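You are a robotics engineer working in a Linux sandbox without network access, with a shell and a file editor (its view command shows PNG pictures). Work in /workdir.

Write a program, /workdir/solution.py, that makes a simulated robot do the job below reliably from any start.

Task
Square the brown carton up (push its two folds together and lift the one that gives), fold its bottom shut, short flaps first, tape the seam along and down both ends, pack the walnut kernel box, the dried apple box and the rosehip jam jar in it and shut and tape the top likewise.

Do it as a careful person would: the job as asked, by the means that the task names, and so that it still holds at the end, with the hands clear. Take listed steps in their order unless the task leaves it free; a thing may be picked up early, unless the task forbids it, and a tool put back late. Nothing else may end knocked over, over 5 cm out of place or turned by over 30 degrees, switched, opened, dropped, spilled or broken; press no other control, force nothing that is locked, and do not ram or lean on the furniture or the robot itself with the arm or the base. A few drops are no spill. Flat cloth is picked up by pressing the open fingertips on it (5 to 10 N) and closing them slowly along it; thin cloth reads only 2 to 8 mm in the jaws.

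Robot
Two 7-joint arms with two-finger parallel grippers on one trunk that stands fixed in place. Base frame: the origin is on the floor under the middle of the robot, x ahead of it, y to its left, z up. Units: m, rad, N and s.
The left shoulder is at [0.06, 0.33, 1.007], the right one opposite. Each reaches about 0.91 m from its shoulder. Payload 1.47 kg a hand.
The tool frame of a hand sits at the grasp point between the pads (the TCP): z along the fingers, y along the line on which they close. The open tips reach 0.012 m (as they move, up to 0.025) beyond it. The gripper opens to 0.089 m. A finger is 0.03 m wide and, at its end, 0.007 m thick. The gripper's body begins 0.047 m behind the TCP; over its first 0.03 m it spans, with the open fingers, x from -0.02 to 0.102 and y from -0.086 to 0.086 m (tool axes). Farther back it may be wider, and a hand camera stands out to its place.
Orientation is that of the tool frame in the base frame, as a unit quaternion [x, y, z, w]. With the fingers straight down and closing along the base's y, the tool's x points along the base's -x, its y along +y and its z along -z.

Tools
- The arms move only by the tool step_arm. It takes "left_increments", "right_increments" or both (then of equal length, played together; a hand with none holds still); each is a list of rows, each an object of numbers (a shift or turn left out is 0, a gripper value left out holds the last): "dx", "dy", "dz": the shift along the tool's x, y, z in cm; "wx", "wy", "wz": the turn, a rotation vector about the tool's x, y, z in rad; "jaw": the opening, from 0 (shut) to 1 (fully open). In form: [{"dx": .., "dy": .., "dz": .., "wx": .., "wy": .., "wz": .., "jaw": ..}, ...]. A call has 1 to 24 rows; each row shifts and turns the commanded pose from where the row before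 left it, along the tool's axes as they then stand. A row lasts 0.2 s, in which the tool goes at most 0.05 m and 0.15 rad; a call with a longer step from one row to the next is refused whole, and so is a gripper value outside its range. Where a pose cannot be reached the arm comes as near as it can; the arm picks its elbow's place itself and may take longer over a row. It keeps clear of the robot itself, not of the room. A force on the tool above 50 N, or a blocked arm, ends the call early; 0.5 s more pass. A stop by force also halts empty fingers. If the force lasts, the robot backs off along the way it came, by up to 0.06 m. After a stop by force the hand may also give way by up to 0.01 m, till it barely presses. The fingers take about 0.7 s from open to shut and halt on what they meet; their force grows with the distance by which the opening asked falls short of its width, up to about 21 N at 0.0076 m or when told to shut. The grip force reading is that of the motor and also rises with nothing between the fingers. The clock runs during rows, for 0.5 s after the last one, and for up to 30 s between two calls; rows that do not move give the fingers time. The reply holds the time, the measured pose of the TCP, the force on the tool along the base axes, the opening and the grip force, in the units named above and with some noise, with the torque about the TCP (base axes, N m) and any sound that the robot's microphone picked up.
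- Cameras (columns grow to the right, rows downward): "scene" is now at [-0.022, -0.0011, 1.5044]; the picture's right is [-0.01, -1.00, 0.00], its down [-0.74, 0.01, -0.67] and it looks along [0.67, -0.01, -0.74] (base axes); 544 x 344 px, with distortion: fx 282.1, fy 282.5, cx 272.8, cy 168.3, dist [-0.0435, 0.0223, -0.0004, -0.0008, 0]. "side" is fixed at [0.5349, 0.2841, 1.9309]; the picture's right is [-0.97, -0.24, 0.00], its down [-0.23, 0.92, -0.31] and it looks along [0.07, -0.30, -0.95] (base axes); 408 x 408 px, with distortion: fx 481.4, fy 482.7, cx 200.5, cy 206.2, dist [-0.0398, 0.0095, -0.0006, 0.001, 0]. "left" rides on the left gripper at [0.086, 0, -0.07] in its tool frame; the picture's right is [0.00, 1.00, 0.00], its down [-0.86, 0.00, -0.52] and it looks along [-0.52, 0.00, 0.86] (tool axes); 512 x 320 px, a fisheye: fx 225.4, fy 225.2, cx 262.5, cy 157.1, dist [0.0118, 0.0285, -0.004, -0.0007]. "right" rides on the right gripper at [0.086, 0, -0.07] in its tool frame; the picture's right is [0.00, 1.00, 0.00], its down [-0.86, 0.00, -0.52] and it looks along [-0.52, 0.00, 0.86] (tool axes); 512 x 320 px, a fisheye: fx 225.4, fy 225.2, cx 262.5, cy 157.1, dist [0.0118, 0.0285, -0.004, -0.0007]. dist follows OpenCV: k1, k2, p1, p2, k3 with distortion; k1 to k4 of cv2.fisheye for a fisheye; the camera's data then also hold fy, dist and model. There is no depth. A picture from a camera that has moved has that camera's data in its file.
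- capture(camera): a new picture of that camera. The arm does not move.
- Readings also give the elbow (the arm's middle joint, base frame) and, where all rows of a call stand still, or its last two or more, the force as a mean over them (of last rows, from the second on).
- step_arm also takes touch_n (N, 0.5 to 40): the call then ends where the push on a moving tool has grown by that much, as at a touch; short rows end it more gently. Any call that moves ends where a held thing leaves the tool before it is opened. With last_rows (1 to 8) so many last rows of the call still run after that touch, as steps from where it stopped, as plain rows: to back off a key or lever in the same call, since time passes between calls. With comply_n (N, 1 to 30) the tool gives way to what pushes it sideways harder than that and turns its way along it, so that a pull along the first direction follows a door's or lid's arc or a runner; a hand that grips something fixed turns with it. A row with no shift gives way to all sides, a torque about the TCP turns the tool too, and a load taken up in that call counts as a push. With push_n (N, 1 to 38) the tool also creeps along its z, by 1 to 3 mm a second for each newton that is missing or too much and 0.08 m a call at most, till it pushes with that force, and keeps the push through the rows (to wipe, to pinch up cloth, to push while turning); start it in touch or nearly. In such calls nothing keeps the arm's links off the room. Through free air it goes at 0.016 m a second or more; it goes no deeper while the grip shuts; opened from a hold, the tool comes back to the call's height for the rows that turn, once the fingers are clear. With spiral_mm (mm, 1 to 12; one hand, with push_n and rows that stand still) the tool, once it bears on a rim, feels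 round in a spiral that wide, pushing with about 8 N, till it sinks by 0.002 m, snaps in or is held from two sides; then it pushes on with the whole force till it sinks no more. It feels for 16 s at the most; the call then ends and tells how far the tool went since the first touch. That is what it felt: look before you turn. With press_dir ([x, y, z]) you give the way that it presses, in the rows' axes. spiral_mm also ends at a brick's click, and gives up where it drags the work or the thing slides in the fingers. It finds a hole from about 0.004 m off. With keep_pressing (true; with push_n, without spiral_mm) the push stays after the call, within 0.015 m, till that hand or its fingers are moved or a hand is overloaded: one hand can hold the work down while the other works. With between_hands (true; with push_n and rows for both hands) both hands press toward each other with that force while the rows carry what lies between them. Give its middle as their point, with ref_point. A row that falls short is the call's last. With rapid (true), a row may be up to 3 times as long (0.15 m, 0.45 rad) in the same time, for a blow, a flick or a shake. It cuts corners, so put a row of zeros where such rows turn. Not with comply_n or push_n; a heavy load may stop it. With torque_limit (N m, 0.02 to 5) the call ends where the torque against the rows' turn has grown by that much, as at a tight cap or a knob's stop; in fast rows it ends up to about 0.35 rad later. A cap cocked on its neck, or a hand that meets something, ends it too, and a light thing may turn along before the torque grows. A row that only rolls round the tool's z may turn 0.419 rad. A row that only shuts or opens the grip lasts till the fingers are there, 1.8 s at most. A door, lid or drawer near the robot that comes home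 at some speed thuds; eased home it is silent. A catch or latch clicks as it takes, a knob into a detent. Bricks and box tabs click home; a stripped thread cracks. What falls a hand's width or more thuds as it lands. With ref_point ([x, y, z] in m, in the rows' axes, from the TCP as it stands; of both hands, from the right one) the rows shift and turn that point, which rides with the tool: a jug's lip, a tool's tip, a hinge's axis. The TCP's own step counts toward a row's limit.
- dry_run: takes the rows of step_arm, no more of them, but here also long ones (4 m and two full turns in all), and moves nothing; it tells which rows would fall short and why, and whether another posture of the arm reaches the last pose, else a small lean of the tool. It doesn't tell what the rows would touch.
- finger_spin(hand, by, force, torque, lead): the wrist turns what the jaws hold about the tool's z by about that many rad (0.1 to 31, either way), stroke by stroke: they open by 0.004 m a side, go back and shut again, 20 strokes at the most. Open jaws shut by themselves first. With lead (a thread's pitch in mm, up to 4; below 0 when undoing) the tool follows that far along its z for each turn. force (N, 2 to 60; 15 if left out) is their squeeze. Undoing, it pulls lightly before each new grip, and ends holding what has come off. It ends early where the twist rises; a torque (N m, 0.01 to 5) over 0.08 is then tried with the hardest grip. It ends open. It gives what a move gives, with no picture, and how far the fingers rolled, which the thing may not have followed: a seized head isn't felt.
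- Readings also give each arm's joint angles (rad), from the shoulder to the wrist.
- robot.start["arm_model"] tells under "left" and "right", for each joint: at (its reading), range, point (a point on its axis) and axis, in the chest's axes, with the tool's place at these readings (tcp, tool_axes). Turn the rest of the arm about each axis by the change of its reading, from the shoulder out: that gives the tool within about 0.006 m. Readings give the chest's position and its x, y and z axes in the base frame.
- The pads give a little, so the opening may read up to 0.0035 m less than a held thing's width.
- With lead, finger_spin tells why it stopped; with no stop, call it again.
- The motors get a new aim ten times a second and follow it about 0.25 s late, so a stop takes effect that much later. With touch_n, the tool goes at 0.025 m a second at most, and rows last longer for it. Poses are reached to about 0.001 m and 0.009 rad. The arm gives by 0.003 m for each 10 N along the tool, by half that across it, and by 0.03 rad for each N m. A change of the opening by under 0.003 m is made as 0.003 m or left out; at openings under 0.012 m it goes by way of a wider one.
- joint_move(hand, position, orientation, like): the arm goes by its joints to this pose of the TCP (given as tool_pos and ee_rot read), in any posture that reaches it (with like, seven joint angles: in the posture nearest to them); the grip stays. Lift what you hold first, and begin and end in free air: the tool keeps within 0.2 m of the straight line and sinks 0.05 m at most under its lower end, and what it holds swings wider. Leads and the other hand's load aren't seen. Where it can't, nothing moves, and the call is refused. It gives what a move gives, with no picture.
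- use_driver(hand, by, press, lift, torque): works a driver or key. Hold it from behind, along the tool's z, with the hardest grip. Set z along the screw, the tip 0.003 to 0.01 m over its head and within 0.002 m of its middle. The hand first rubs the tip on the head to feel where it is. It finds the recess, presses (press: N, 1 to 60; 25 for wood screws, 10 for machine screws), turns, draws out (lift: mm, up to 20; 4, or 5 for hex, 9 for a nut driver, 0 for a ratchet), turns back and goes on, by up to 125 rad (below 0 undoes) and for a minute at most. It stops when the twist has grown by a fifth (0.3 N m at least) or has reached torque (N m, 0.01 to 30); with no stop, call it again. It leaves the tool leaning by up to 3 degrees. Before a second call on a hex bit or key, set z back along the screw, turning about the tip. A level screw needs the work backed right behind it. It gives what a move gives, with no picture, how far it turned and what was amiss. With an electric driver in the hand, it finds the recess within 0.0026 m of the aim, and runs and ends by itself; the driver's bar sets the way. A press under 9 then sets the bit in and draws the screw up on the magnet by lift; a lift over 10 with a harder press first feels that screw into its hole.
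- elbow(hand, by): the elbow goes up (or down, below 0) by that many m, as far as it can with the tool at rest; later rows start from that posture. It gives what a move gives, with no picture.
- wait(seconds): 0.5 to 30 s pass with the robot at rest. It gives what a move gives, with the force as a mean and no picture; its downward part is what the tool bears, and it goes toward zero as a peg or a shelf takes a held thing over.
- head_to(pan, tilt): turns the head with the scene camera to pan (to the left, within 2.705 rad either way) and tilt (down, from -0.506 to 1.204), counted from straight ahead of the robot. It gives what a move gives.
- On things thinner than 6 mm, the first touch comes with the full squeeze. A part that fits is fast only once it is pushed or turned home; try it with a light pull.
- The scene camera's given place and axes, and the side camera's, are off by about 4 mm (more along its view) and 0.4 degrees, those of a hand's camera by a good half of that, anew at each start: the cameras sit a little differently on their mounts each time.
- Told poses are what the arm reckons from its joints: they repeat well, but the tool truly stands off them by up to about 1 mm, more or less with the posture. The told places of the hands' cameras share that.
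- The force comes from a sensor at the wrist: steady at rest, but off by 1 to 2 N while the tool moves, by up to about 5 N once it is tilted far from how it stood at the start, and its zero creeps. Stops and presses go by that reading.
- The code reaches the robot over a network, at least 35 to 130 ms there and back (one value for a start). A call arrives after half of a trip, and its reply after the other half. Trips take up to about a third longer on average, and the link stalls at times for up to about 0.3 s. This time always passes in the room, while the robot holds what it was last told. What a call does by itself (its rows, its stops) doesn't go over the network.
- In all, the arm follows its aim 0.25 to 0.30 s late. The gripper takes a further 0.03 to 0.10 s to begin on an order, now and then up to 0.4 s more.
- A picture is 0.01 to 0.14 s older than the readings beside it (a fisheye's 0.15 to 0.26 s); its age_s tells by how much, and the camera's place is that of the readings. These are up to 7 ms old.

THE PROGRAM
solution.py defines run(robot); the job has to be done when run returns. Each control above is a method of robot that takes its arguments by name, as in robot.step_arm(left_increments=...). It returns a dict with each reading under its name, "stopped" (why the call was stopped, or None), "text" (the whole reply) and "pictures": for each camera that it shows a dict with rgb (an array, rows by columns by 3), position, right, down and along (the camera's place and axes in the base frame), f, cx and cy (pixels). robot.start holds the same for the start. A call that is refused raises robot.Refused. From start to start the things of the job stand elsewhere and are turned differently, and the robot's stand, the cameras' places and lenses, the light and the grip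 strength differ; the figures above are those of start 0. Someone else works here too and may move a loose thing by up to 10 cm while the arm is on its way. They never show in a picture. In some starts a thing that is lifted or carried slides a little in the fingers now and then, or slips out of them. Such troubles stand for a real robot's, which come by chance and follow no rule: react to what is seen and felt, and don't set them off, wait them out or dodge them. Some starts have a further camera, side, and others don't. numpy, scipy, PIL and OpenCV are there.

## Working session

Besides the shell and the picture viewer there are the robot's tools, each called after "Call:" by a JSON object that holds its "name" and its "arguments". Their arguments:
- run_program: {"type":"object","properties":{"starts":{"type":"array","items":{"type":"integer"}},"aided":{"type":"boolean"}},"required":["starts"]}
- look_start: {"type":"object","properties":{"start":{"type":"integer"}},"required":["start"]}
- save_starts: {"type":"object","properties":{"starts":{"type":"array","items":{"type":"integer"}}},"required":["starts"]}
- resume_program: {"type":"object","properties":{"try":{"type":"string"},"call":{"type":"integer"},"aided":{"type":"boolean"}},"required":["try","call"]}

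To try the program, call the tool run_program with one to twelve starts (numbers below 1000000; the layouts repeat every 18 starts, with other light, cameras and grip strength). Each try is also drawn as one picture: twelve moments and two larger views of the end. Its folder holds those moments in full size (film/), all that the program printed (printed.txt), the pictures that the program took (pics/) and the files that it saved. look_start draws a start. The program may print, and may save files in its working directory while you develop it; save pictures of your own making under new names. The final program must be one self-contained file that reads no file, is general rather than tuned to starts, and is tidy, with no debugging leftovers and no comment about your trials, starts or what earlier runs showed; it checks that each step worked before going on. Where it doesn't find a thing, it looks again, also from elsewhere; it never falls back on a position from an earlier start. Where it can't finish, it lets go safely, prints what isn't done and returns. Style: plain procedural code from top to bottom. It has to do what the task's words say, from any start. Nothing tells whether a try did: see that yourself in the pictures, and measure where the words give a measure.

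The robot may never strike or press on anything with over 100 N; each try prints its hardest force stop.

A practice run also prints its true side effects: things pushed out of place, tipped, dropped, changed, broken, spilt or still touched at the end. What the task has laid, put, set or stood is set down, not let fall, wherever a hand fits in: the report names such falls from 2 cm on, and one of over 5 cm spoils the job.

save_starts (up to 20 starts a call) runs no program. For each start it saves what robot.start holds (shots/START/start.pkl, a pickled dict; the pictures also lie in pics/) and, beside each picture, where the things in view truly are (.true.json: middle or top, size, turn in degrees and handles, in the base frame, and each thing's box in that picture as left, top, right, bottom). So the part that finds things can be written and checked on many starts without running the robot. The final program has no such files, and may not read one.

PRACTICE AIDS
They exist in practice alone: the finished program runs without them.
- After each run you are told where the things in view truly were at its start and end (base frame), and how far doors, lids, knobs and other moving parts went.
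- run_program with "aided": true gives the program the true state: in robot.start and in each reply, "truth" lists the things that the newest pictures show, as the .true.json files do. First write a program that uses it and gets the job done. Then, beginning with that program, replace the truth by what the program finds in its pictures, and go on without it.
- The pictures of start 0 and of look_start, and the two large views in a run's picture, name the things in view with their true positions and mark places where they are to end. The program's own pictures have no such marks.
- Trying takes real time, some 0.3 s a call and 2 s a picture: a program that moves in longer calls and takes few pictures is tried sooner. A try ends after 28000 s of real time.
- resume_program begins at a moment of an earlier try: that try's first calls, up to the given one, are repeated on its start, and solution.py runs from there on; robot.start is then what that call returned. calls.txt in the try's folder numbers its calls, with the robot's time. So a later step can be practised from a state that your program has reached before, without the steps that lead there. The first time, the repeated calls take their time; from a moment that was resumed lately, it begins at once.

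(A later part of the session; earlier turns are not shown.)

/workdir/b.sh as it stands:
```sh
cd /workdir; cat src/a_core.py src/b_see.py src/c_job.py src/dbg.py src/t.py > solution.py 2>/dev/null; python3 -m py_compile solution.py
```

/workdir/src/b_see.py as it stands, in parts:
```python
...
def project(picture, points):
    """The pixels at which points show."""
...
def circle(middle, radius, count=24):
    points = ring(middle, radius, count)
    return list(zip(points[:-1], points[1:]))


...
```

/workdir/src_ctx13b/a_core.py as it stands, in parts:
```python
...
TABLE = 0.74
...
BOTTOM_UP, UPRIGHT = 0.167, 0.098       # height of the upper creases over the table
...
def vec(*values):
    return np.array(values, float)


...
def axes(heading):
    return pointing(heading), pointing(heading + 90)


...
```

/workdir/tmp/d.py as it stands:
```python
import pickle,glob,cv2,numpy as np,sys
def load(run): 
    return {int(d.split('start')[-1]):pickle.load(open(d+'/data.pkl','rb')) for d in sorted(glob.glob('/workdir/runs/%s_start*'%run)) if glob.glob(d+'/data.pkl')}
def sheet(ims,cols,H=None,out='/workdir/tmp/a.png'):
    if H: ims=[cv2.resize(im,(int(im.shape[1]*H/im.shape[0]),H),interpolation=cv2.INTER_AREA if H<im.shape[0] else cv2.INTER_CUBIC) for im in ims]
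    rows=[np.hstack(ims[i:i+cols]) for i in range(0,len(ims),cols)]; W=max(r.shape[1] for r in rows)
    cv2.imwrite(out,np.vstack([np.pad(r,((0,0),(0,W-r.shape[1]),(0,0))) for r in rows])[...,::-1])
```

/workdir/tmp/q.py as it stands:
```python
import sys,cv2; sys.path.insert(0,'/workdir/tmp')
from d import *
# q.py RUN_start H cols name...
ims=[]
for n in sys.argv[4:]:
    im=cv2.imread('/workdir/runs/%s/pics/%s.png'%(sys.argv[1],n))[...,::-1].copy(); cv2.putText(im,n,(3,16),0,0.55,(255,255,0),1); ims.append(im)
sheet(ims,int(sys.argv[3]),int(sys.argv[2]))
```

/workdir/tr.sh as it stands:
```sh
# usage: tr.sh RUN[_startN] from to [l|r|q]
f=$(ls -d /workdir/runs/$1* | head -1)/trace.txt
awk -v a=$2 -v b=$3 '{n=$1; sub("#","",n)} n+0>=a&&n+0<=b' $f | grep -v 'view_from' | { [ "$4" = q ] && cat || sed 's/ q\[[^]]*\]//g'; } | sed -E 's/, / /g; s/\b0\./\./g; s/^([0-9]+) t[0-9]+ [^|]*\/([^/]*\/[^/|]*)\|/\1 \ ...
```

View /workdir/tmp/a.png

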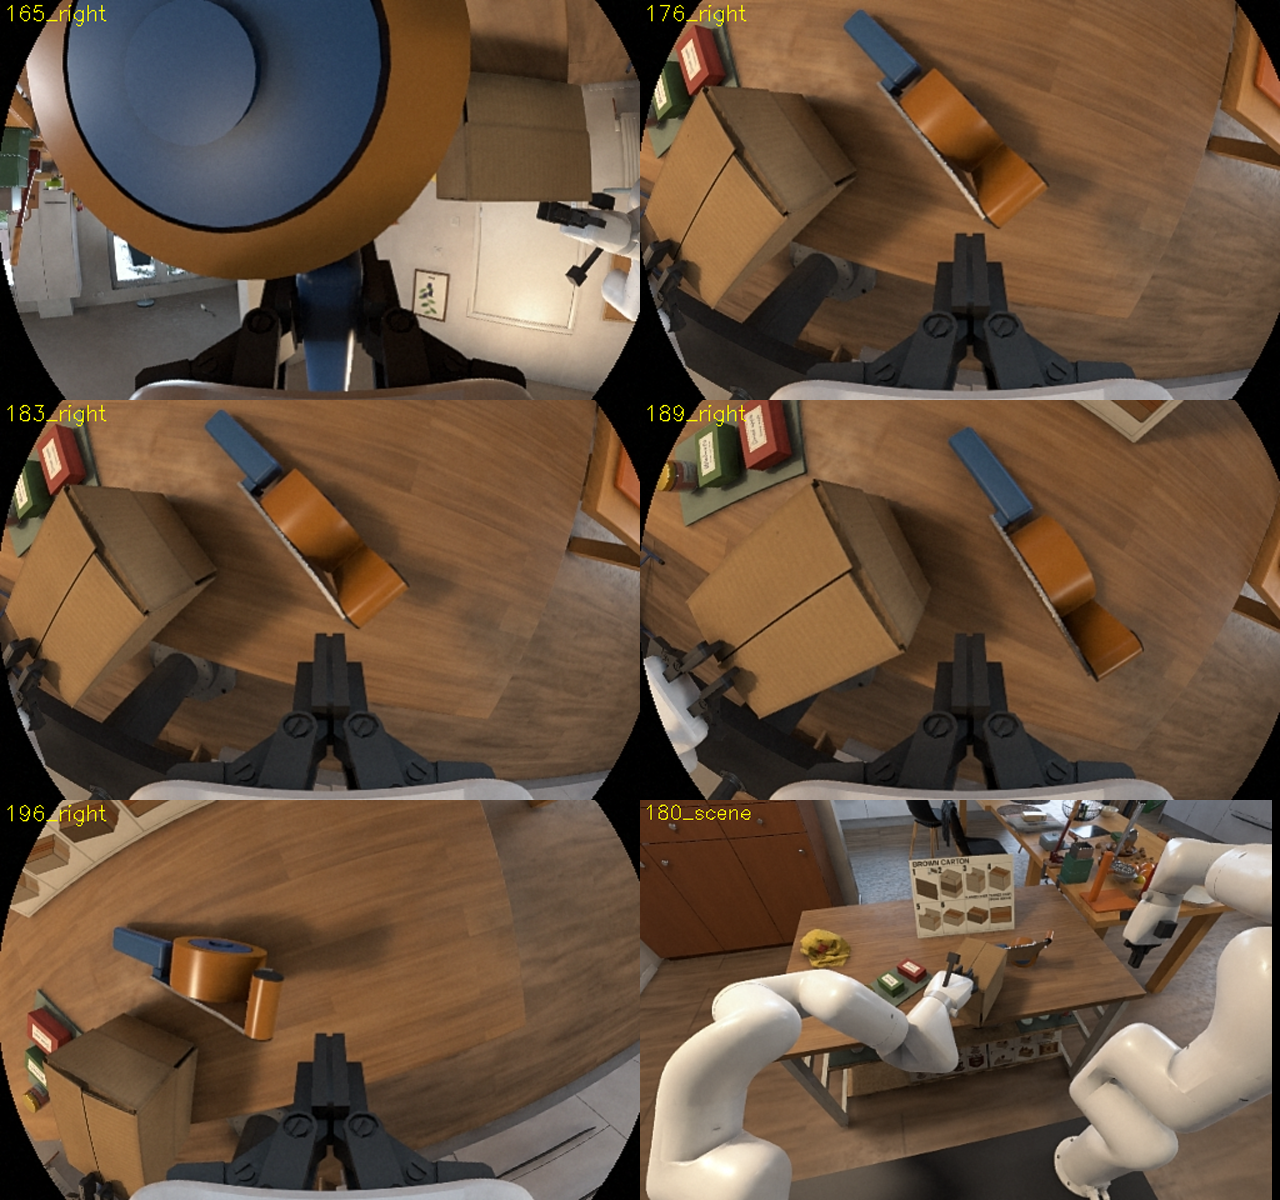

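```bash
cd /workdir; python3 tmp/q.py 095_start79 330 3 279_left 284_left 286_left 293_left 314_left 357_left; ls runs/095_start82/pics | grep png | tr '\n' ' '; sh b.sh
```

```text
000_left.png 000_right.png 000_scene.png 000_side.png 017_scene.png 022_right.png 032_left.png 033_right.png 079_left.png 085_left.png 099_left.png 108_left.png 109_right.png 117_left.png 118_right.png 142_left.png 143_right.png 147_right.png 151_right.png 156_right.png 161_right.png 163_left.png 168_right.png 176_right.png 201_right.png 226_right.png 236_left.png 237_right.png 247_left.png 248_right.png 257_left.png 258_right.png 268_left.png 269_right.png 282_left.png 287_left.png 289_left.png 294_left.png 299_left.png 312_left.png 320_left.png 326_left.png 328_left.png 334_left.png 339_left.png 353_left.png 360_left.png 366_left.png 373_left.png 378_left.png 396_left.png 412_left.png 413_right.png 419_left.png 420_right.png 442_left.png 443_right.png 447_right.png 451_right.png 455_right.png 459_right.png 461_left.png 466_right.png 475_right.png 495_right.png 518_right.png 527_left.png 528_right.png 536_left.png 546_right.png 550_right.png 554_right.png 558_right.png 560_left.png 566_right.png 574_right.png 594_right.png 617_right.png 627_left.png 628_right.png 
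```

View /workdir/tmp/a.png

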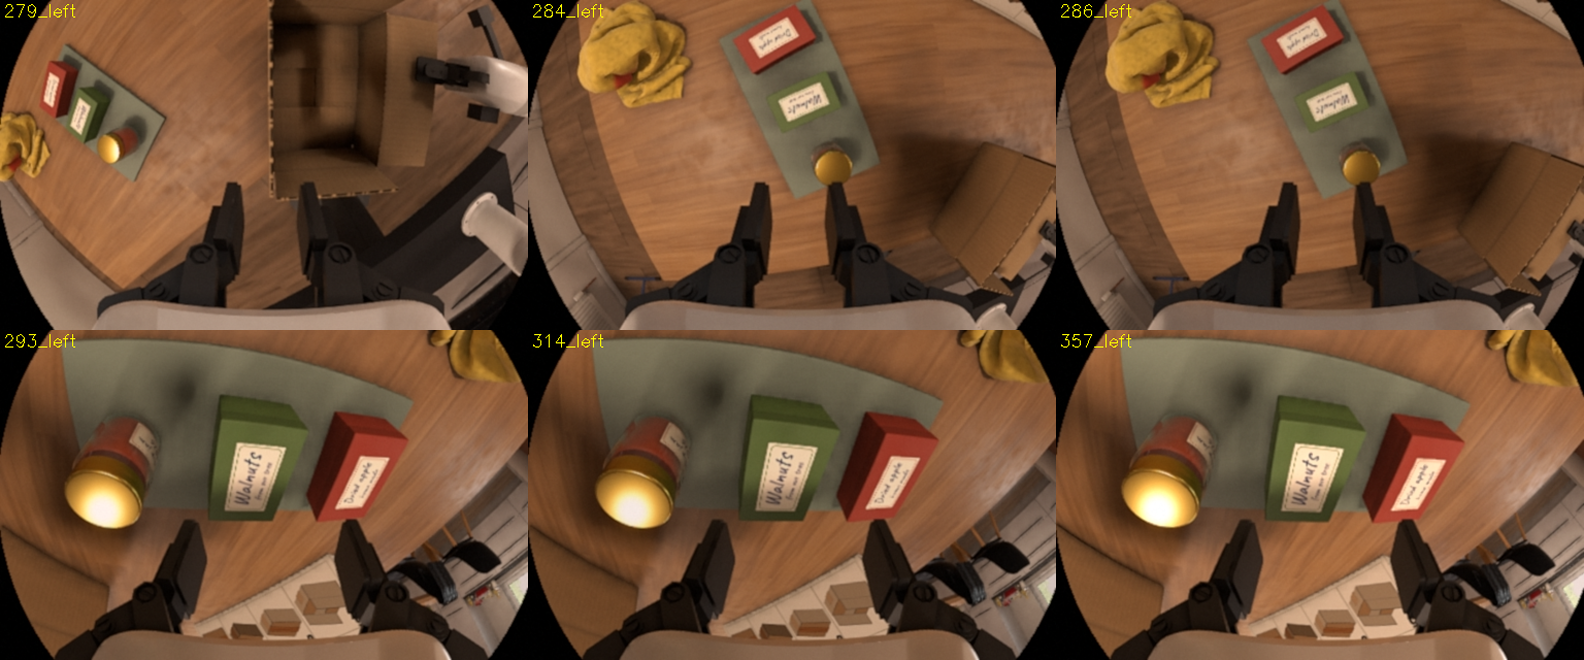

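Call:
{"name": "run_program", "arguments": {"starts": [79,80,82], "aided": true}}

```text
start 79: the program ran to its end; ended at 573 s after 322 calls; force stops 0; side effects: none; picture: runs/096_start79/film.png
truly, at the start (base frame, m): brown carton middle [0.662, -0.178, 0.742], turned -85.0 degrees; walnut kernel box middle [0.816, 0.161, 0.769], turned 102.0 degrees; brown carton inside top [0.62, -0.181, 0.813], turned -85.0 degrees; dried apple box middle [0.909, 0.181, 0.767], turned 108.0 degrees; rosehip jam jar middle [0.726, 0.142, 0.781], turned 112.0 degrees; brown carton back bottom flap middle [0.591, -0.324, 0.751], turned to 0.0 degrees (shut 90.0, open 0.0); brown carton front bottom flap middle [0.579, -0.185, 0.742], turned to 0.0 degrees (shut 90.0, open 0.0); brown carton left bottom flap middle [0.58, -0.155, 0.748], turned to 0.0 degrees (shut 90.0, open 0.0); brown carton back wall middle [0.675, -0.317, 0.751], turned to 178.0 degrees (shut 90.0, open 0.0); brown carton left wall middle [0.66, -0.148, 0.748], turned to 2.0 degrees (shut 90.0, open 0.0); brown carton back top flap middle [0.758, -0.31, 0.751], turned to 0.0 degrees (shut 90.0, open 0.0); brown carton front top flap middle [0.746, -0.17, 0.742], turned to 0.0 degrees (shut 90.0, open 0.0); brown carton left top flap middle [0.739, -0.141, 0.748], turned to 0.0 degrees (shut 90.0, open 0.0); blue tape gun middle [0.69, -0.544, 0.769], turned -4.0 degrees
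truly, at the end (base frame, m): brown carton middle [0.623, -0.099, 0.792], turned -43.0 degrees; walnut kernel box middle [0.816, 0.161, 0.769], turned 102.0 degrees; brown carton inside top [0.575, -0.151, 0.749], turned -43.0 degrees; dried apple box middle [0.909, 0.181, 0.767], turned 108.0 degrees; rosehip jam jar middle [0.726, 0.142, 0.781], turned 112.0 degrees; brown carton back top flap middle [0.509, -0.23, 0.858], turned to -55.0 degrees (shut 90.0, open 0.0); brown carton right top flap middle [0.65, -0.223, 0.871], turned to -0.0 degrees (shut 90.0, open 0.0); brown carton back wall middle [0.529, -0.208, 0.79], turned to 92.1 degrees (shut 90.0, open 0.0); brown carton left top flap middle [0.5, -0.086, 0.871], turned to 0.0 degrees (shut 90.0, open 0.0); brown carton front top flap middle [0.622, -0.1, 0.876], turned to 0.4 degrees (shut 90.0, open 0.0); produce board middle [0.819, 0.162, 0.744], turned 102.0 degrees; brown carton right wall middle [0.651, -0.222, 0.791], turned to 87.9 degrees (shut 90.0, open 0.0); brown carton back bottom flap middle [0.554, -0.181, 0.742], turned to 89.1 degrees (shut 90.0, open 0.0); brown carton left wall middle [0.501, -0.085, 0.791], turned to 87.9 degrees (shut 90.0, open 0.0); brown carton right bottom flap middle [0.625, -0.199, 0.747], turned to 89.6 degrees (shut 90.0, open 0.0); brown carton left bottom flap middle [0.529, -0.108, 0.747], turned to 89.6 degrees (shut 90.0, open 0.0)
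truly, parts that move: brown carton back bottom flap turns from 90 (shut) to 0 (open) degrees: 0 at the start, -1.6 to 90.3 on the way, 89.1 at the end; brown carton front bottom flap turns from 90 (shut) to 0 (open) degrees: 0 at the start, -1.4 to 90.3 on the way, 89.7 at the end; brown carton left bottom flap turns from 90 (shut) to 0 (open) degrees: 0 at the start, 0 to 119.6 on the way, 89.6 at the end; brown carton back wall turns from 90 (shut) to 0 (open) degrees: 178 at the start, 45 to 178 on the way, 92.1 at the end; brown carton left wall turns from 90 (shut) to 0 (open) degrees: 2 at the start, 2 to 135 on the way, 87.9 at the end; brown carton back top flap turns from 90 (shut) to 0 (open) degrees: 0 at the start, -107.5 to 3 on the way, -55 at the end; brown carton front top flap turns from 90 (shut) to 0 (open) degrees: 0 at the start, -0.8 to 1.4 on the way, 0.4 at the end; brown carton left top flap turns from 90 (shut) to 0 (open) degrees: 0 at the start, 0 to 0 on the way, 0 at the end
Trying again, because the fingers met something on their way round the walnut kernel box.
Trying again, because the fingers met something on their way round the walnut kernel box.
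Trying again, because the fingers met something on their way round the walnut kernel box.
Stopping, because the fingers met something on their way round the walnut kernel box. Not done: packing the goods, shutting the top, taping the top.
#322 DONE

start 80: the program ran to its end; ended at 1012 s after 551 calls; force stops 0; side effects: none; picture: runs/096_start80/film.png
truly, at the start (base frame, m): brown carton middle [0.632, -0.267, 0.742], turned -62.0 degrees; walnut kernel box middle [0.71, 0.066, 0.769], turned 35.0 degrees; brown carton inside top [0.594, -0.286, 0.813], turned -62.0 degrees; dried apple box middle [0.765, -0.012, 0.767], turned 40.0 degrees; rosehip jam jar middle [0.658, 0.142, 0.781], turned 45.0 degrees; brown carton left bottom flap middle [0.547, -0.277, 0.748], turned to 0.0 degrees (shut 90.0, open 0.0); brown carton front bottom flap middle [0.557, -0.306, 0.742], turned to 0.0 degrees (shut 90.0, open 0.0); brown carton left wall middle [0.618, -0.24, 0.748], turned to 2.0 degrees (shut 90.0, open 0.0); brown carton back bottom flap middle [0.622, -0.43, 0.751], turned to 0.0 degrees (shut 90.0, open 0.0); brown carton back wall middle [0.697, -0.391, 0.751], turned to 178.0 degrees (shut 90.0, open 0.0); brown carton left top flap middle [0.688, -0.203, 0.748], turned to 0.0 degrees (shut 90.0, open 0.0); brown carton front top flap middle [0.706, -0.228, 0.742], turned to 0.0 degrees (shut 90.0, open 0.0)
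truly, at the end (base frame, m): brown carton middle [0.646, -0.144, 0.79], turned -37.0 degrees; walnut kernel box middle [0.662, -0.248, 0.767], turned 55.0 degrees; brown carton inside top [0.602, -0.201, 0.748], turned -37.0 degrees; dried apple box middle [0.546, -0.179, 0.765], turned 69.0 degrees; rosehip jam jar middle [0.608, -0.203, 0.775], turned 67.0 degrees; brown carton right top flap middle [0.656, -0.244, 0.834], turned to 90.0 degrees (shut 90.0, open 0.0); brown carton back top flap middle [0.585, -0.233, 0.838], turned to 90.0 degrees (shut 90.0, open 0.0); brown carton front top flap middle [0.624, -0.172, 0.838], turned to 90.3 degrees (shut 90.0, open 0.0); brown carton right wall middle [0.685, -0.264, 0.79], turned to 87.7 degrees (shut 90.0, open 0.0); brown carton left top flap middle [0.552, -0.161, 0.834], turned to 90.0 degrees (shut 90.0, open 0.0); brown carton back wall middle [0.563, -0.261, 0.79], turned to 92.3 degrees (shut 90.0, open 0.0); brown carton left wall middle [0.523, -0.141, 0.79], turned to 87.7 degrees (shut 90.0, open 0.0); brown carton back bottom flap middle [0.585, -0.233, 0.742], turned to 90.0 degrees (shut 90.0, open 0.0); brown carton front bottom flap middle [0.624, -0.172, 0.742], turned to 90.0 degrees (shut 90.0, open 0.0); brown carton left bottom flap middle [0.552, -0.161, 0.745], turned to 89.7 degrees (shut 90.0, open 0.0); carton leaflet middle [1.066, -0.272, 0.873], turned -93.0 degrees
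truly, parts that move: brown carton left bottom flap turns from 90 (shut) to 0 (open) degrees: 0 at the start, 0 to 118.8 on the way, 89.7 at the end; brown carton front bottom flap turns from 90 (shut) to 0 (open) degrees: 0 at the start, -1.5 to 90.3 on the way, 90 at the end; brown carton left wall turns from 90 (shut) to 0 (open) degrees: 2 at the start, 2 to 135 on the way, 87.7 at the end; brown carton back bottom flap turns from 90 (shut) to 0 (open) degrees: 0 at the start, -1.6 to 90.4 on the way, 90 at the end; brown carton back wall turns from 90 (shut) to 0 (open) degrees: 178 at the start, 45 to 178 on the way, 92.3 at the end; brown carton left top flap turns from 90 (shut) to 0 (open) degrees: 0 at the start, -3.8 to 116.4 on the way, 90 at the end; brown carton front top flap turns from 90 (shut) to 0 (open) degrees: 0 at the start, -0.7 to 90.4 on the way, 90.3 at the end; brown carton back top flap turns from 90 (shut) to 0 (open) degrees: 0 at the start, -107.8 to 90.4 on the way, 90 at the end
Trying again, because the tape gun has slid far through the fingers.
Trying again, because the dried apple box is no longer where it was.
#476 see tape/run_tape carton (0.612 -0.204 53) q0.32 moved 8 err 3 -9 0.1 bb=90 bt=90 fb=90 ft=90 lb=90 lt=90 lw=88 rt=90
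The carton is packed and taped.
#551 DONE

start 82: the program ran to its end; ended at 1288 s after 689 calls; force stops 0; side effects: none; picture: runs/096_start82/film.png
truly, at the start (base frame, m): walnut kernel box middle [0.664, 0.128, 0.769], turned -82.0 degrees; brown carton inside top [0.627, -0.187, 0.813], turned -110.0 degrees; dried apple box middle [0.57, 0.114, 0.767], turned -76.0 degrees; rosehip jam jar middle [0.755, 0.141, 0.781], turned -72.0 degrees; brown carton back bottom flap middle [0.541, -0.305, 0.751], turned to 0.0 degrees (shut 90.0, open 0.0); brown carton right bottom flap middle [0.535, -0.334, 0.744], turned to -0.0 degrees (shut 90.0, open 0.0); produce board middle [0.661, 0.127, 0.744], turned -82.0 degrees; brown carton front bottom flap middle [0.588, -0.173, 0.742], turned to 0.0 degrees (shut 90.0, open 0.0); brown carton left bottom flap middle [0.602, -0.146, 0.748], turned to 0.0 degrees (shut 90.0, open 0.0); brown carton back wall middle [0.62, -0.333, 0.751], turned to 178.0 degrees (shut 90.0, open 0.0); brown carton left wall middle [0.677, -0.172, 0.748], turned to 2.0 degrees (shut 90.0, open 0.0); brown carton back top flap middle [0.699, -0.361, 0.751], turned to 0.0 degrees (shut 90.0, open 0.0); brown carton front top flap middle [0.746, -0.229, 0.742], turned to 0.0 degrees (shut 90.0, open 0.0); brown carton left top flap middle [0.752, -0.199, 0.748], turned to 0.0 degrees (shut 90.0, open 0.0)
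truly, at the end (base frame, m): brown carton middle [0.655, -0.153, 0.79], turned -37.0 degrees; walnut kernel box middle [0.669, -0.261, 0.767], turned -125.0 degrees; brown carton inside top [0.612, -0.21, 0.748], turned -37.0 degrees; dried apple box middle [0.555, -0.174, 0.765], turned -128.0 degrees; rosehip jam jar middle [0.614, -0.219, 0.775], turned 44.0 degrees; brown carton right top flap middle [0.666, -0.252, 0.834], turned to 89.7 degrees (shut 90.0, open 0.0); brown carton back top flap middle [0.594, -0.242, 0.838], turned to 89.6 degrees (shut 90.0, open 0.0); brown carton front top flap middle [0.634, -0.181, 0.838], turned to 90.0 degrees (shut 90.0, open 0.0); brown carton right wall middle [0.695, -0.273, 0.79], turned to 88.0 degrees (shut 90.0, open 0.0); brown carton left top flap middle [0.562, -0.171, 0.834], turned to 89.7 degrees (shut 90.0, open 0.0); brown carton back wall middle [0.572, -0.27, 0.79], turned to 92.0 degrees (shut 90.0, open 0.0); brown carton left wall middle [0.533, -0.15, 0.79], turned to 88.0 degrees (shut 90.0, open 0.0); brown carton back bottom flap middle [0.594, -0.242, 0.742], turned to 90.0 degrees (shut 90.0, open 0.0); brown carton front bottom flap middle [0.634, -0.181, 0.742], turned to 90.0 degrees (shut 90.0, open 0.0); brown carton left bottom flap middle [0.562, -0.171, 0.745], turned to 89.7 degrees (shut 90.0, open 0.0); blue tape gun middle [0.735, -0.566, 0.769], turned -17.0 degrees
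truly, parts that move: brown carton back bottom flap turns from 90 (shut) to 0 (open) degrees: 0 at the start, -1.7 to 90.3 on the way, 90 at the end; brown carton right bottom flap turns from 90 (shut) to 0 (open) degrees: -0 at the start, -0 to 107.1 on the way, 89.7 at the end; brown carton front bottom flap turns from 90 (shut) to 0 (open) degrees: 0 at the start, -1.5 to 90.3 on the way, 90 at the end; brown carton left bottom flap turns from 90 (shut) to 0 (open) degrees: 0 at the start, 0 to 119.5 on the way, 89.7 at the end; brown carton back wall turns from 90 (shut) to 0 (open) degrees: 178 at the start, 45 to 178 on the way, 92 at the end; brown carton left wall turns from 90 (shut) to 0 (open) degrees: 2 at the start, 2 to 135 on the way, 88 at the end; brown carton back top flap turns from 90 (shut) to 0 (open) degrees: 0 at the start, -107.9 to 90.3 on the way, 89.6 at the end; brown carton front top flap turns from 90 (shut) to 0 (open) degrees: 0 at the start, -0.5 to 90.3 on the way, 90 at the end
Trying again, because a short flap was not felt.
#99 see shut_flaps/confirm carton (0.666 -0.247 55) q0.24 moved 72 err 0 -2 0.1 lb=4 lw=85 rb=23
Trying again, because the carton is no longer where it was.
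#299 UNSEEN pack_goods/pack/pick_up/room_wanted rosehip jam jar (0.720 0.132 0) q0.24 moved 33 err -35 -9 0.0 
Taping again, because the tape has a gap.
Taping again, because the tape has a gap.
The carton is packed and taped.
#689 DONE
```

```bash
cd /workdir; sh tr.sh 096_start79 252 276 q | cut -c1-230; grep -h "pinch\|gap" runs/096_start79/trace.txt | head -5; echo; grep "tape \|well_taped" runs/096_start82/trace.txt | grep "^#" | cut -c1-200; python3 tmp/tl.py 096_start82
```

```text
252 look:1782/look:555 | [.812 .164 .854] F[.5 .2 -.4] w0.0720 q[.1 1.0 .2 .9 -.1 .9 2.2] | [.511 -.292 .846] F[-.3 -1.2 5.1] w0.0036 q[-.8 .4 .4 2.5 1.7 1.2 -1.3]
#253 see pack_goods/pack/pick_up/confirm walnut kernel box (.814 .163 -77) q1.05 moved 4 err -2 -2 .6 
254 pack:1681/pick_up:1610 | [.808 .166 .854] F[.4 .1 -.3] w0.0720 q[.1 1.0 .2 1.0 -.1 .9 2.3] | [.511 -.292 .846] F[.4 -1.3 4.8] w0.0036 q[-.8 .4 .4 2.5 1.7 1.2 -1.3]
255 pick_up:1611/pinch:1618 | [.809 .166 .8] F[.6 .4 -.1] w0.0720 q[.1 1.1 .2 1.0 -.1 .8 2.2] | [.511 -.292 .846] F[-.3 -.8 1.7] w0.0036 q[-.8 .4 .4 2.5 1.7 1.2 -1.3]
256 pick_up:1611/pinch:1618 | [.808 .165 .8] F[.6 .1 .0] w0.0720 q[.1 1.1 .2 1.0 -.1 .8 2.2] | [.511 -.292 .845] F[-1.1 -.7 6.6] w0.0036 q[-.8 .4 .4 2.5 1.7 1.2 -1.3]
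257 attempt:476/withdraw:461 | [.794 .172 .847] F[.7 .2 -.5] w0.0720 q[.1 .9 .2 1.1 -.1 .8 2.2] | [.511 -.292 .845] F[-1.4 -1.2 6.7] w0.0036 q[-.8 .4 .4 2.5 1.7 1.2 -1.3]
258 attempt:476/withdraw:462 | [.777 .175 1.04] F[.5 .2 .2] w0.0720 q[.1 .8 .1 .8 -.0 1.2 2.2] | [.511 -.292 .845] F[-1.4 -1.2 6.8] w0.0036 q[-.8 .4 .4 2.5 1.7 1.2 -1.3]
263 look:1782/look:555 | [.75 .177 .998] F[.5 .2 -.3] w0.0720 q[-.1 .7 .6 1.1 -.5 1.2 .2] | [.511 -.292 .845] F[-1.3 -1.1 6.6] w0.0036 q[-.8 .4 .4 2.5 1.7 1.2 -1.3]
#264 see pack_goods/pack/pick_up/find walnut kernel box (.818 .162 -77) q1.27 moved 4 err -0 2 .6 
#264 pinch walnut kernel box 14 12 12
265 look:1782/look:555 | [.75 .177 .998] F[.6 .2 -.2] w0.0720 q[-.1 .7 .6 1.1 -.5 1.2 .2] | [.511 -.292 .845] F[-1.4 -1.2 6.7] w0.0036 q[-.8 .4 .4 2.5 1.7 1.2 -1.3]
#266 see pack_goods/pack/pick_up/room_wanted dried apple box (.911 .182 108) q1.43 moved 1 err 0 -3 .0 
#266 gap dried apple box .0395
#266 see pack_goods/pack/pick_up/room_wanted rosehip jam jar (.731 .142 0) q0.89 moved 3 err 5 0 -.0 
#266 gap rosehip jam jar .0385
267 pack:1681/pick_up:1605 | [.759 .178 .996] F[.6 .0 -.4] w0.0720 q[-.1 .7 .5 1.1 -.4 1.2 .7] | [.511 -.292 .845] F[-1.3 -1.1 6.8] w0.0036 q[-.8 .4 .4 2.5 1.7 1.2 -1.3]
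268 pack:1681/pick_up:1605 | [.767 .177 .996] F[.4 .2 -.4] w0.0720 q[-.0 .8 .4 1.0 -.3 1.2 1.2] | [.511 -.292 .845] F[-1.4 -1.1 6.7] w0.0036 q[-.8 .4 .4 2.5 1.7 1.2 -1.3]
269 pack:1681/pick_up:1605 | [.776 .175 .997] F[.4 .2 -.6] w0.0720 q[.0 .8 .3 1.0 -.2 1.2 1.8] | [.511 -.292 .845] F[-1.4 -.9 6.7] w0.0036 q[-.8 .4 .4 2.5 1.7 1.2 -1.3]
270 pack:1681/pick_up:1605 | [.784 .17 1.004] F[.3 .1 -.4] w0.0720 q[.1 .8 .2 .9 -.1 1.1 2.3] | [.511 -.292 .845] F[-1.4 -1.0 6.3] w0.0036 q[-.8 .4 .4 2.5 1.7 1.2 -1.3]
271 pack:1681/pick_up:1606 | [.812 .164 .854] F[.4 .3 -.4] w0.0720 q[.1 1.0 .2 .9 -.1 .9 2.3] | [.511 -.292 .845] F[-1.6 -.7 6.7] w0.0036 q[-.8 .4 .4 2.5 1.7 1.2 -1.3]
272 look:1782/look:555 | [.812 .164 .854] F[.6 .3 -.2] w0.0720 q[.1 1.0 .2 1.0 -.1 .9 2.3] | [.511 -.292 .845] F[-1.4 -.9 6.5] w0.0036 q[-.8 .4 .4 2.5 1.7 1.2 -1.3]
#273 see pack_goods/pack/pick_up/confirm walnut kernel box (.814 .163 -77) q1.06 moved 4 err -2 -2 .6 
274 pack:1681/pick_up:1610 | [.807 .166 .854] F[.3 .0 -.4] w0.0720 q[.1 1.0 .2 1.0 -.1 .9 2.3] | [.511 -.292 .845] F[-1.1 -1.1 6.4] w0.0036 q[-.8 .4 .4 2.5 1.7 1.2 -1.3]
275 pick_up:1611/pinch:1618 | [.808 .166 .8] F[.5 .3 .1] w0.0720 q[.1 1.1 .2 1.0 -.1 .8 2.3] | [.511 -.292 .846] F[-.7 -.8 1.9] w0.0036 q[-.8 .4 .4 2.5 1.7 1.2 -1.3]
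276 pick_up:1611/pinch:1618 | [.808 .166 .8] F[.5 .0 -.2] w0.0720 q[.1 1.1 .2 1.0 -.1 .8 2.3] | [.511 -.292 .845] F[-.1 -1.3 5.5] w0.0036 q[-.8 .4 .4 2.5 1.7 1.2 -1.3]
#244 pinch walnut kernel box 14 12 12
#246 gap dried apple box 0.0390
#246 gap rosehip jam jar 0.0390
255 t466 ack_goods:1703/attempt:469/pack:1681/pick_up:1611/pinch:1618 | [0.809, 0.166, 0.8] F[0.6, 0.4, -0.1] w0.0720 q[0.1, 1.1, 0.2, 1.0, -0.1, 0.8, 2.2] | [0.511, -0.292, 0.846] F[-0.3, -0.8, 1.7] w0.0036 q[-0.8, 0.4, 0.4, 2.5, 1.7, 1.2, -1.3]
256 t467 ack_goods:1703/attempt:469/pack:1681/pick_up:1611/pinch:1618 | [0.808, 0.165, 0.8] F[0.6, 0.1, 0.0] w0.0720 q[0.1, 1.1, 0.2, 1.0, -0.1, 0.8, 2.2] | [0.511, -0.292, 0.845] F[-1.1, -0.7, 6.6] w0.0036 q[-0.8, 0.4, 0.4, 2.5, 1.7, 1.2, -1.3]

#14 see survey tape gun (0.681 -0.560 -16) q1.14 moved 41 err 3 4 -3.3 
#137 see tape/run_tape/take_gun/find tape gun (0.677 -0.562 -14) q1.56 moved 4  
#141 see tape/run_tape/take_gun/confirm tape gun (0.677 -0.562 -14) q1.32 moved 0 err -1 1 -0.8 
#151 see tape/run_tape carton (0.611 -0.201 53) q0.37 moved 1 err 1 2 -0.2 bb=90 bt=3 fb=90 lb=90 lw=87 rb=90
#204 see tape/lay_gun_back/confirm tape gun (0.679 -0.564 -15) q1.47 moved 2 err -2 1 -0.5 
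#214 see tape/well_taped carton (0.615 -0.203 55) q0.34 moved 5 err -0 -1 -0.5 bb=90 fb=90 lb=90 lw=87 rb=90
#214 tape [0.818 0.864 0.865 0.989 0.931 0.859 0.897]
#214 tape [0.824 0.737 0.577 0.891 0.909 0.761 0.743]
#409 see tape/run_tape/take_gun/find tape gun (0.680 -0.563 -15) q1.56 moved 1 err -1 1 -0.9 
#413 see tape/run_tape/take_gun/confirm tape gun (0.680 -0.564 -15) q1.32 moved 1 err -1 0 -0.9 
#423 see tape/run_tape carton (0.606 -0.204 53) q0.35 moved 10 err -0 4 0.1 bb=90 bt=90 fb=90 ft=90 lb=90 lt=90 lw=88 rt=90
#478 see tape/lay_gun_back/confirm tape gun (0.682 -0.565 -15) q1.49 moved 2 err -1 1 -0.2 
#488 see tape/well_taped carton (0.605 -0.203 53) q0.28 moved 2 err -0 6 0.1 bb=90 bt=90 fb=90 ft=90 lb=90 lt=90 lw=88 rt=90
#488 tape [0.828 0.868 0.844 0.842 0.931 0.894 0.905]
#488 tape [0.792 0.702 0.624 0.166 0.803 0.902 0.847]
#504 see tape/run_tape/take_gun/find tape gun (0.682 -0.565 -15) q1.55 moved 0 err -1 2 -0.2 
#508 see tape/run_tape/take_gun/confirm tape gun (0.683 -0.566 -15) q1.34 moved 1 err 0 1 -0.2 
#518 see tape/run_tape carton (0.614 -0.209 52) q0.32 moved 8 err 1 -4 -0.8 bb=90 bt=90 fb=90 ft=90 lb=90 lt=90 lw=88 rt=90
#575 see tape/lay_gun_back/confirm tape gun (0.683 -0.568 -16) q1.48 moved 2 err -1 1 0.0 
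#586 see tape/well_taped carton (0.608 -0.206 53) q0.29 moved 7 err 0 5 0.4 bb=90 bt=90 fb=90 ft=90 lb=90 lt=90 lw=88 rt=90
#586 tape [0.846 0.832 0.813 0.847 0.864 0.877 0.847]
#586 tape [0.791 0.760 0.563 0.181 0.984 0.906 0.809]
#602 see tape/run_tape/take_gun/find tape gun (0.684 -0.567 -16) q1.52 moved 1 err -1 2 -0.3 
#606 see tape/run_tape/take_gun/confirm tape gun (0.684 -0.568 -16) q1.31 moved 1 err -0 1 -0.3 
#616 see tape/run_tape carton (0.616 -0.211 52) q0.31 moved 8 err 0 -4 -0.8 bb=90 bt=90 fb=90 ft=90 lb=90 lt=90 lw=88
#672 see tape/lay_gun_back/confirm tape gun (0.685 -0.570 -17) q1.49 moved 2 err -1 1 -0.1 
#683 see tape/well_taped carton (0.611 -0.209 53) q0.29 moved 5 err 0 3 0.1 bb=90 bt=90 fb=90 ft=90 lb=90 lt=90 lw=88 rt=90
#683 tape [0.825 0.807 0.864 0.871 0.871 0.820 0.876]
#683 tape [0.769 0.749 0.623 0.712 0.899 0.924 0.908]
096_start82 214 l 4-64 | 096_start82 214 r 4-68
096_start82 488 l 4-96 | 096_start82 488 r 4-96
096_start82 586 l 4-96 | 096_start82 586 r 4-96
096_start82 683 l 4-96 | 096_start82 683 r 4-96
```

```bash
cd /workdir; cat > tmp/g1.py <<'EOF'
import sys; sys.path.insert(0,'/workdir/tmp')
from d import *
exec(open('/workdir/src/a_core.py').read()+open('/workdir/src/b_see.py').read())
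D=[x for x in load('096')[82] if 'well_taped' in x['tag']]
ims=[]
for i,x in enumerate(D[1:]):
    p=x['pics']['right']; im=cv2.resize(p['rgb'],None,fx=3,fy=3,interpolation=cv2.INTER_CUBIC)
    pl,h=[((0.605,-0.203),53),((0.608,-0.206),53),((0.611,-0.209),53)][i]
    ex,ey=axes(h); top=vec(*pl,TABLE+UPRIGHT)
    spots = vec((0.01, 0), (0.045, 0), (0.08, 0), (0.102, 0.014), (0.102, 0.024), (0.102, 0.034), (0.102, 0.042))
    P=top+spots@vec(-ey,-Z)
    for s in (-.05,-.01,.01,.05):
        for q in project(p,P+s*ex): cv2.circle(im,tuple(np.round(q*3+1).astype(int).tolist()),2,(0,255,255),-1)
    c=np.round(project(p,P[3])*3).astype(int); ims.append(im[max(0,c[1]-280):c[1]+160,c[0]-230:c[0]+230])
sheet(ims,3,440)
EOF
python3 tmp/g1.py
```

```text
(no output)
```

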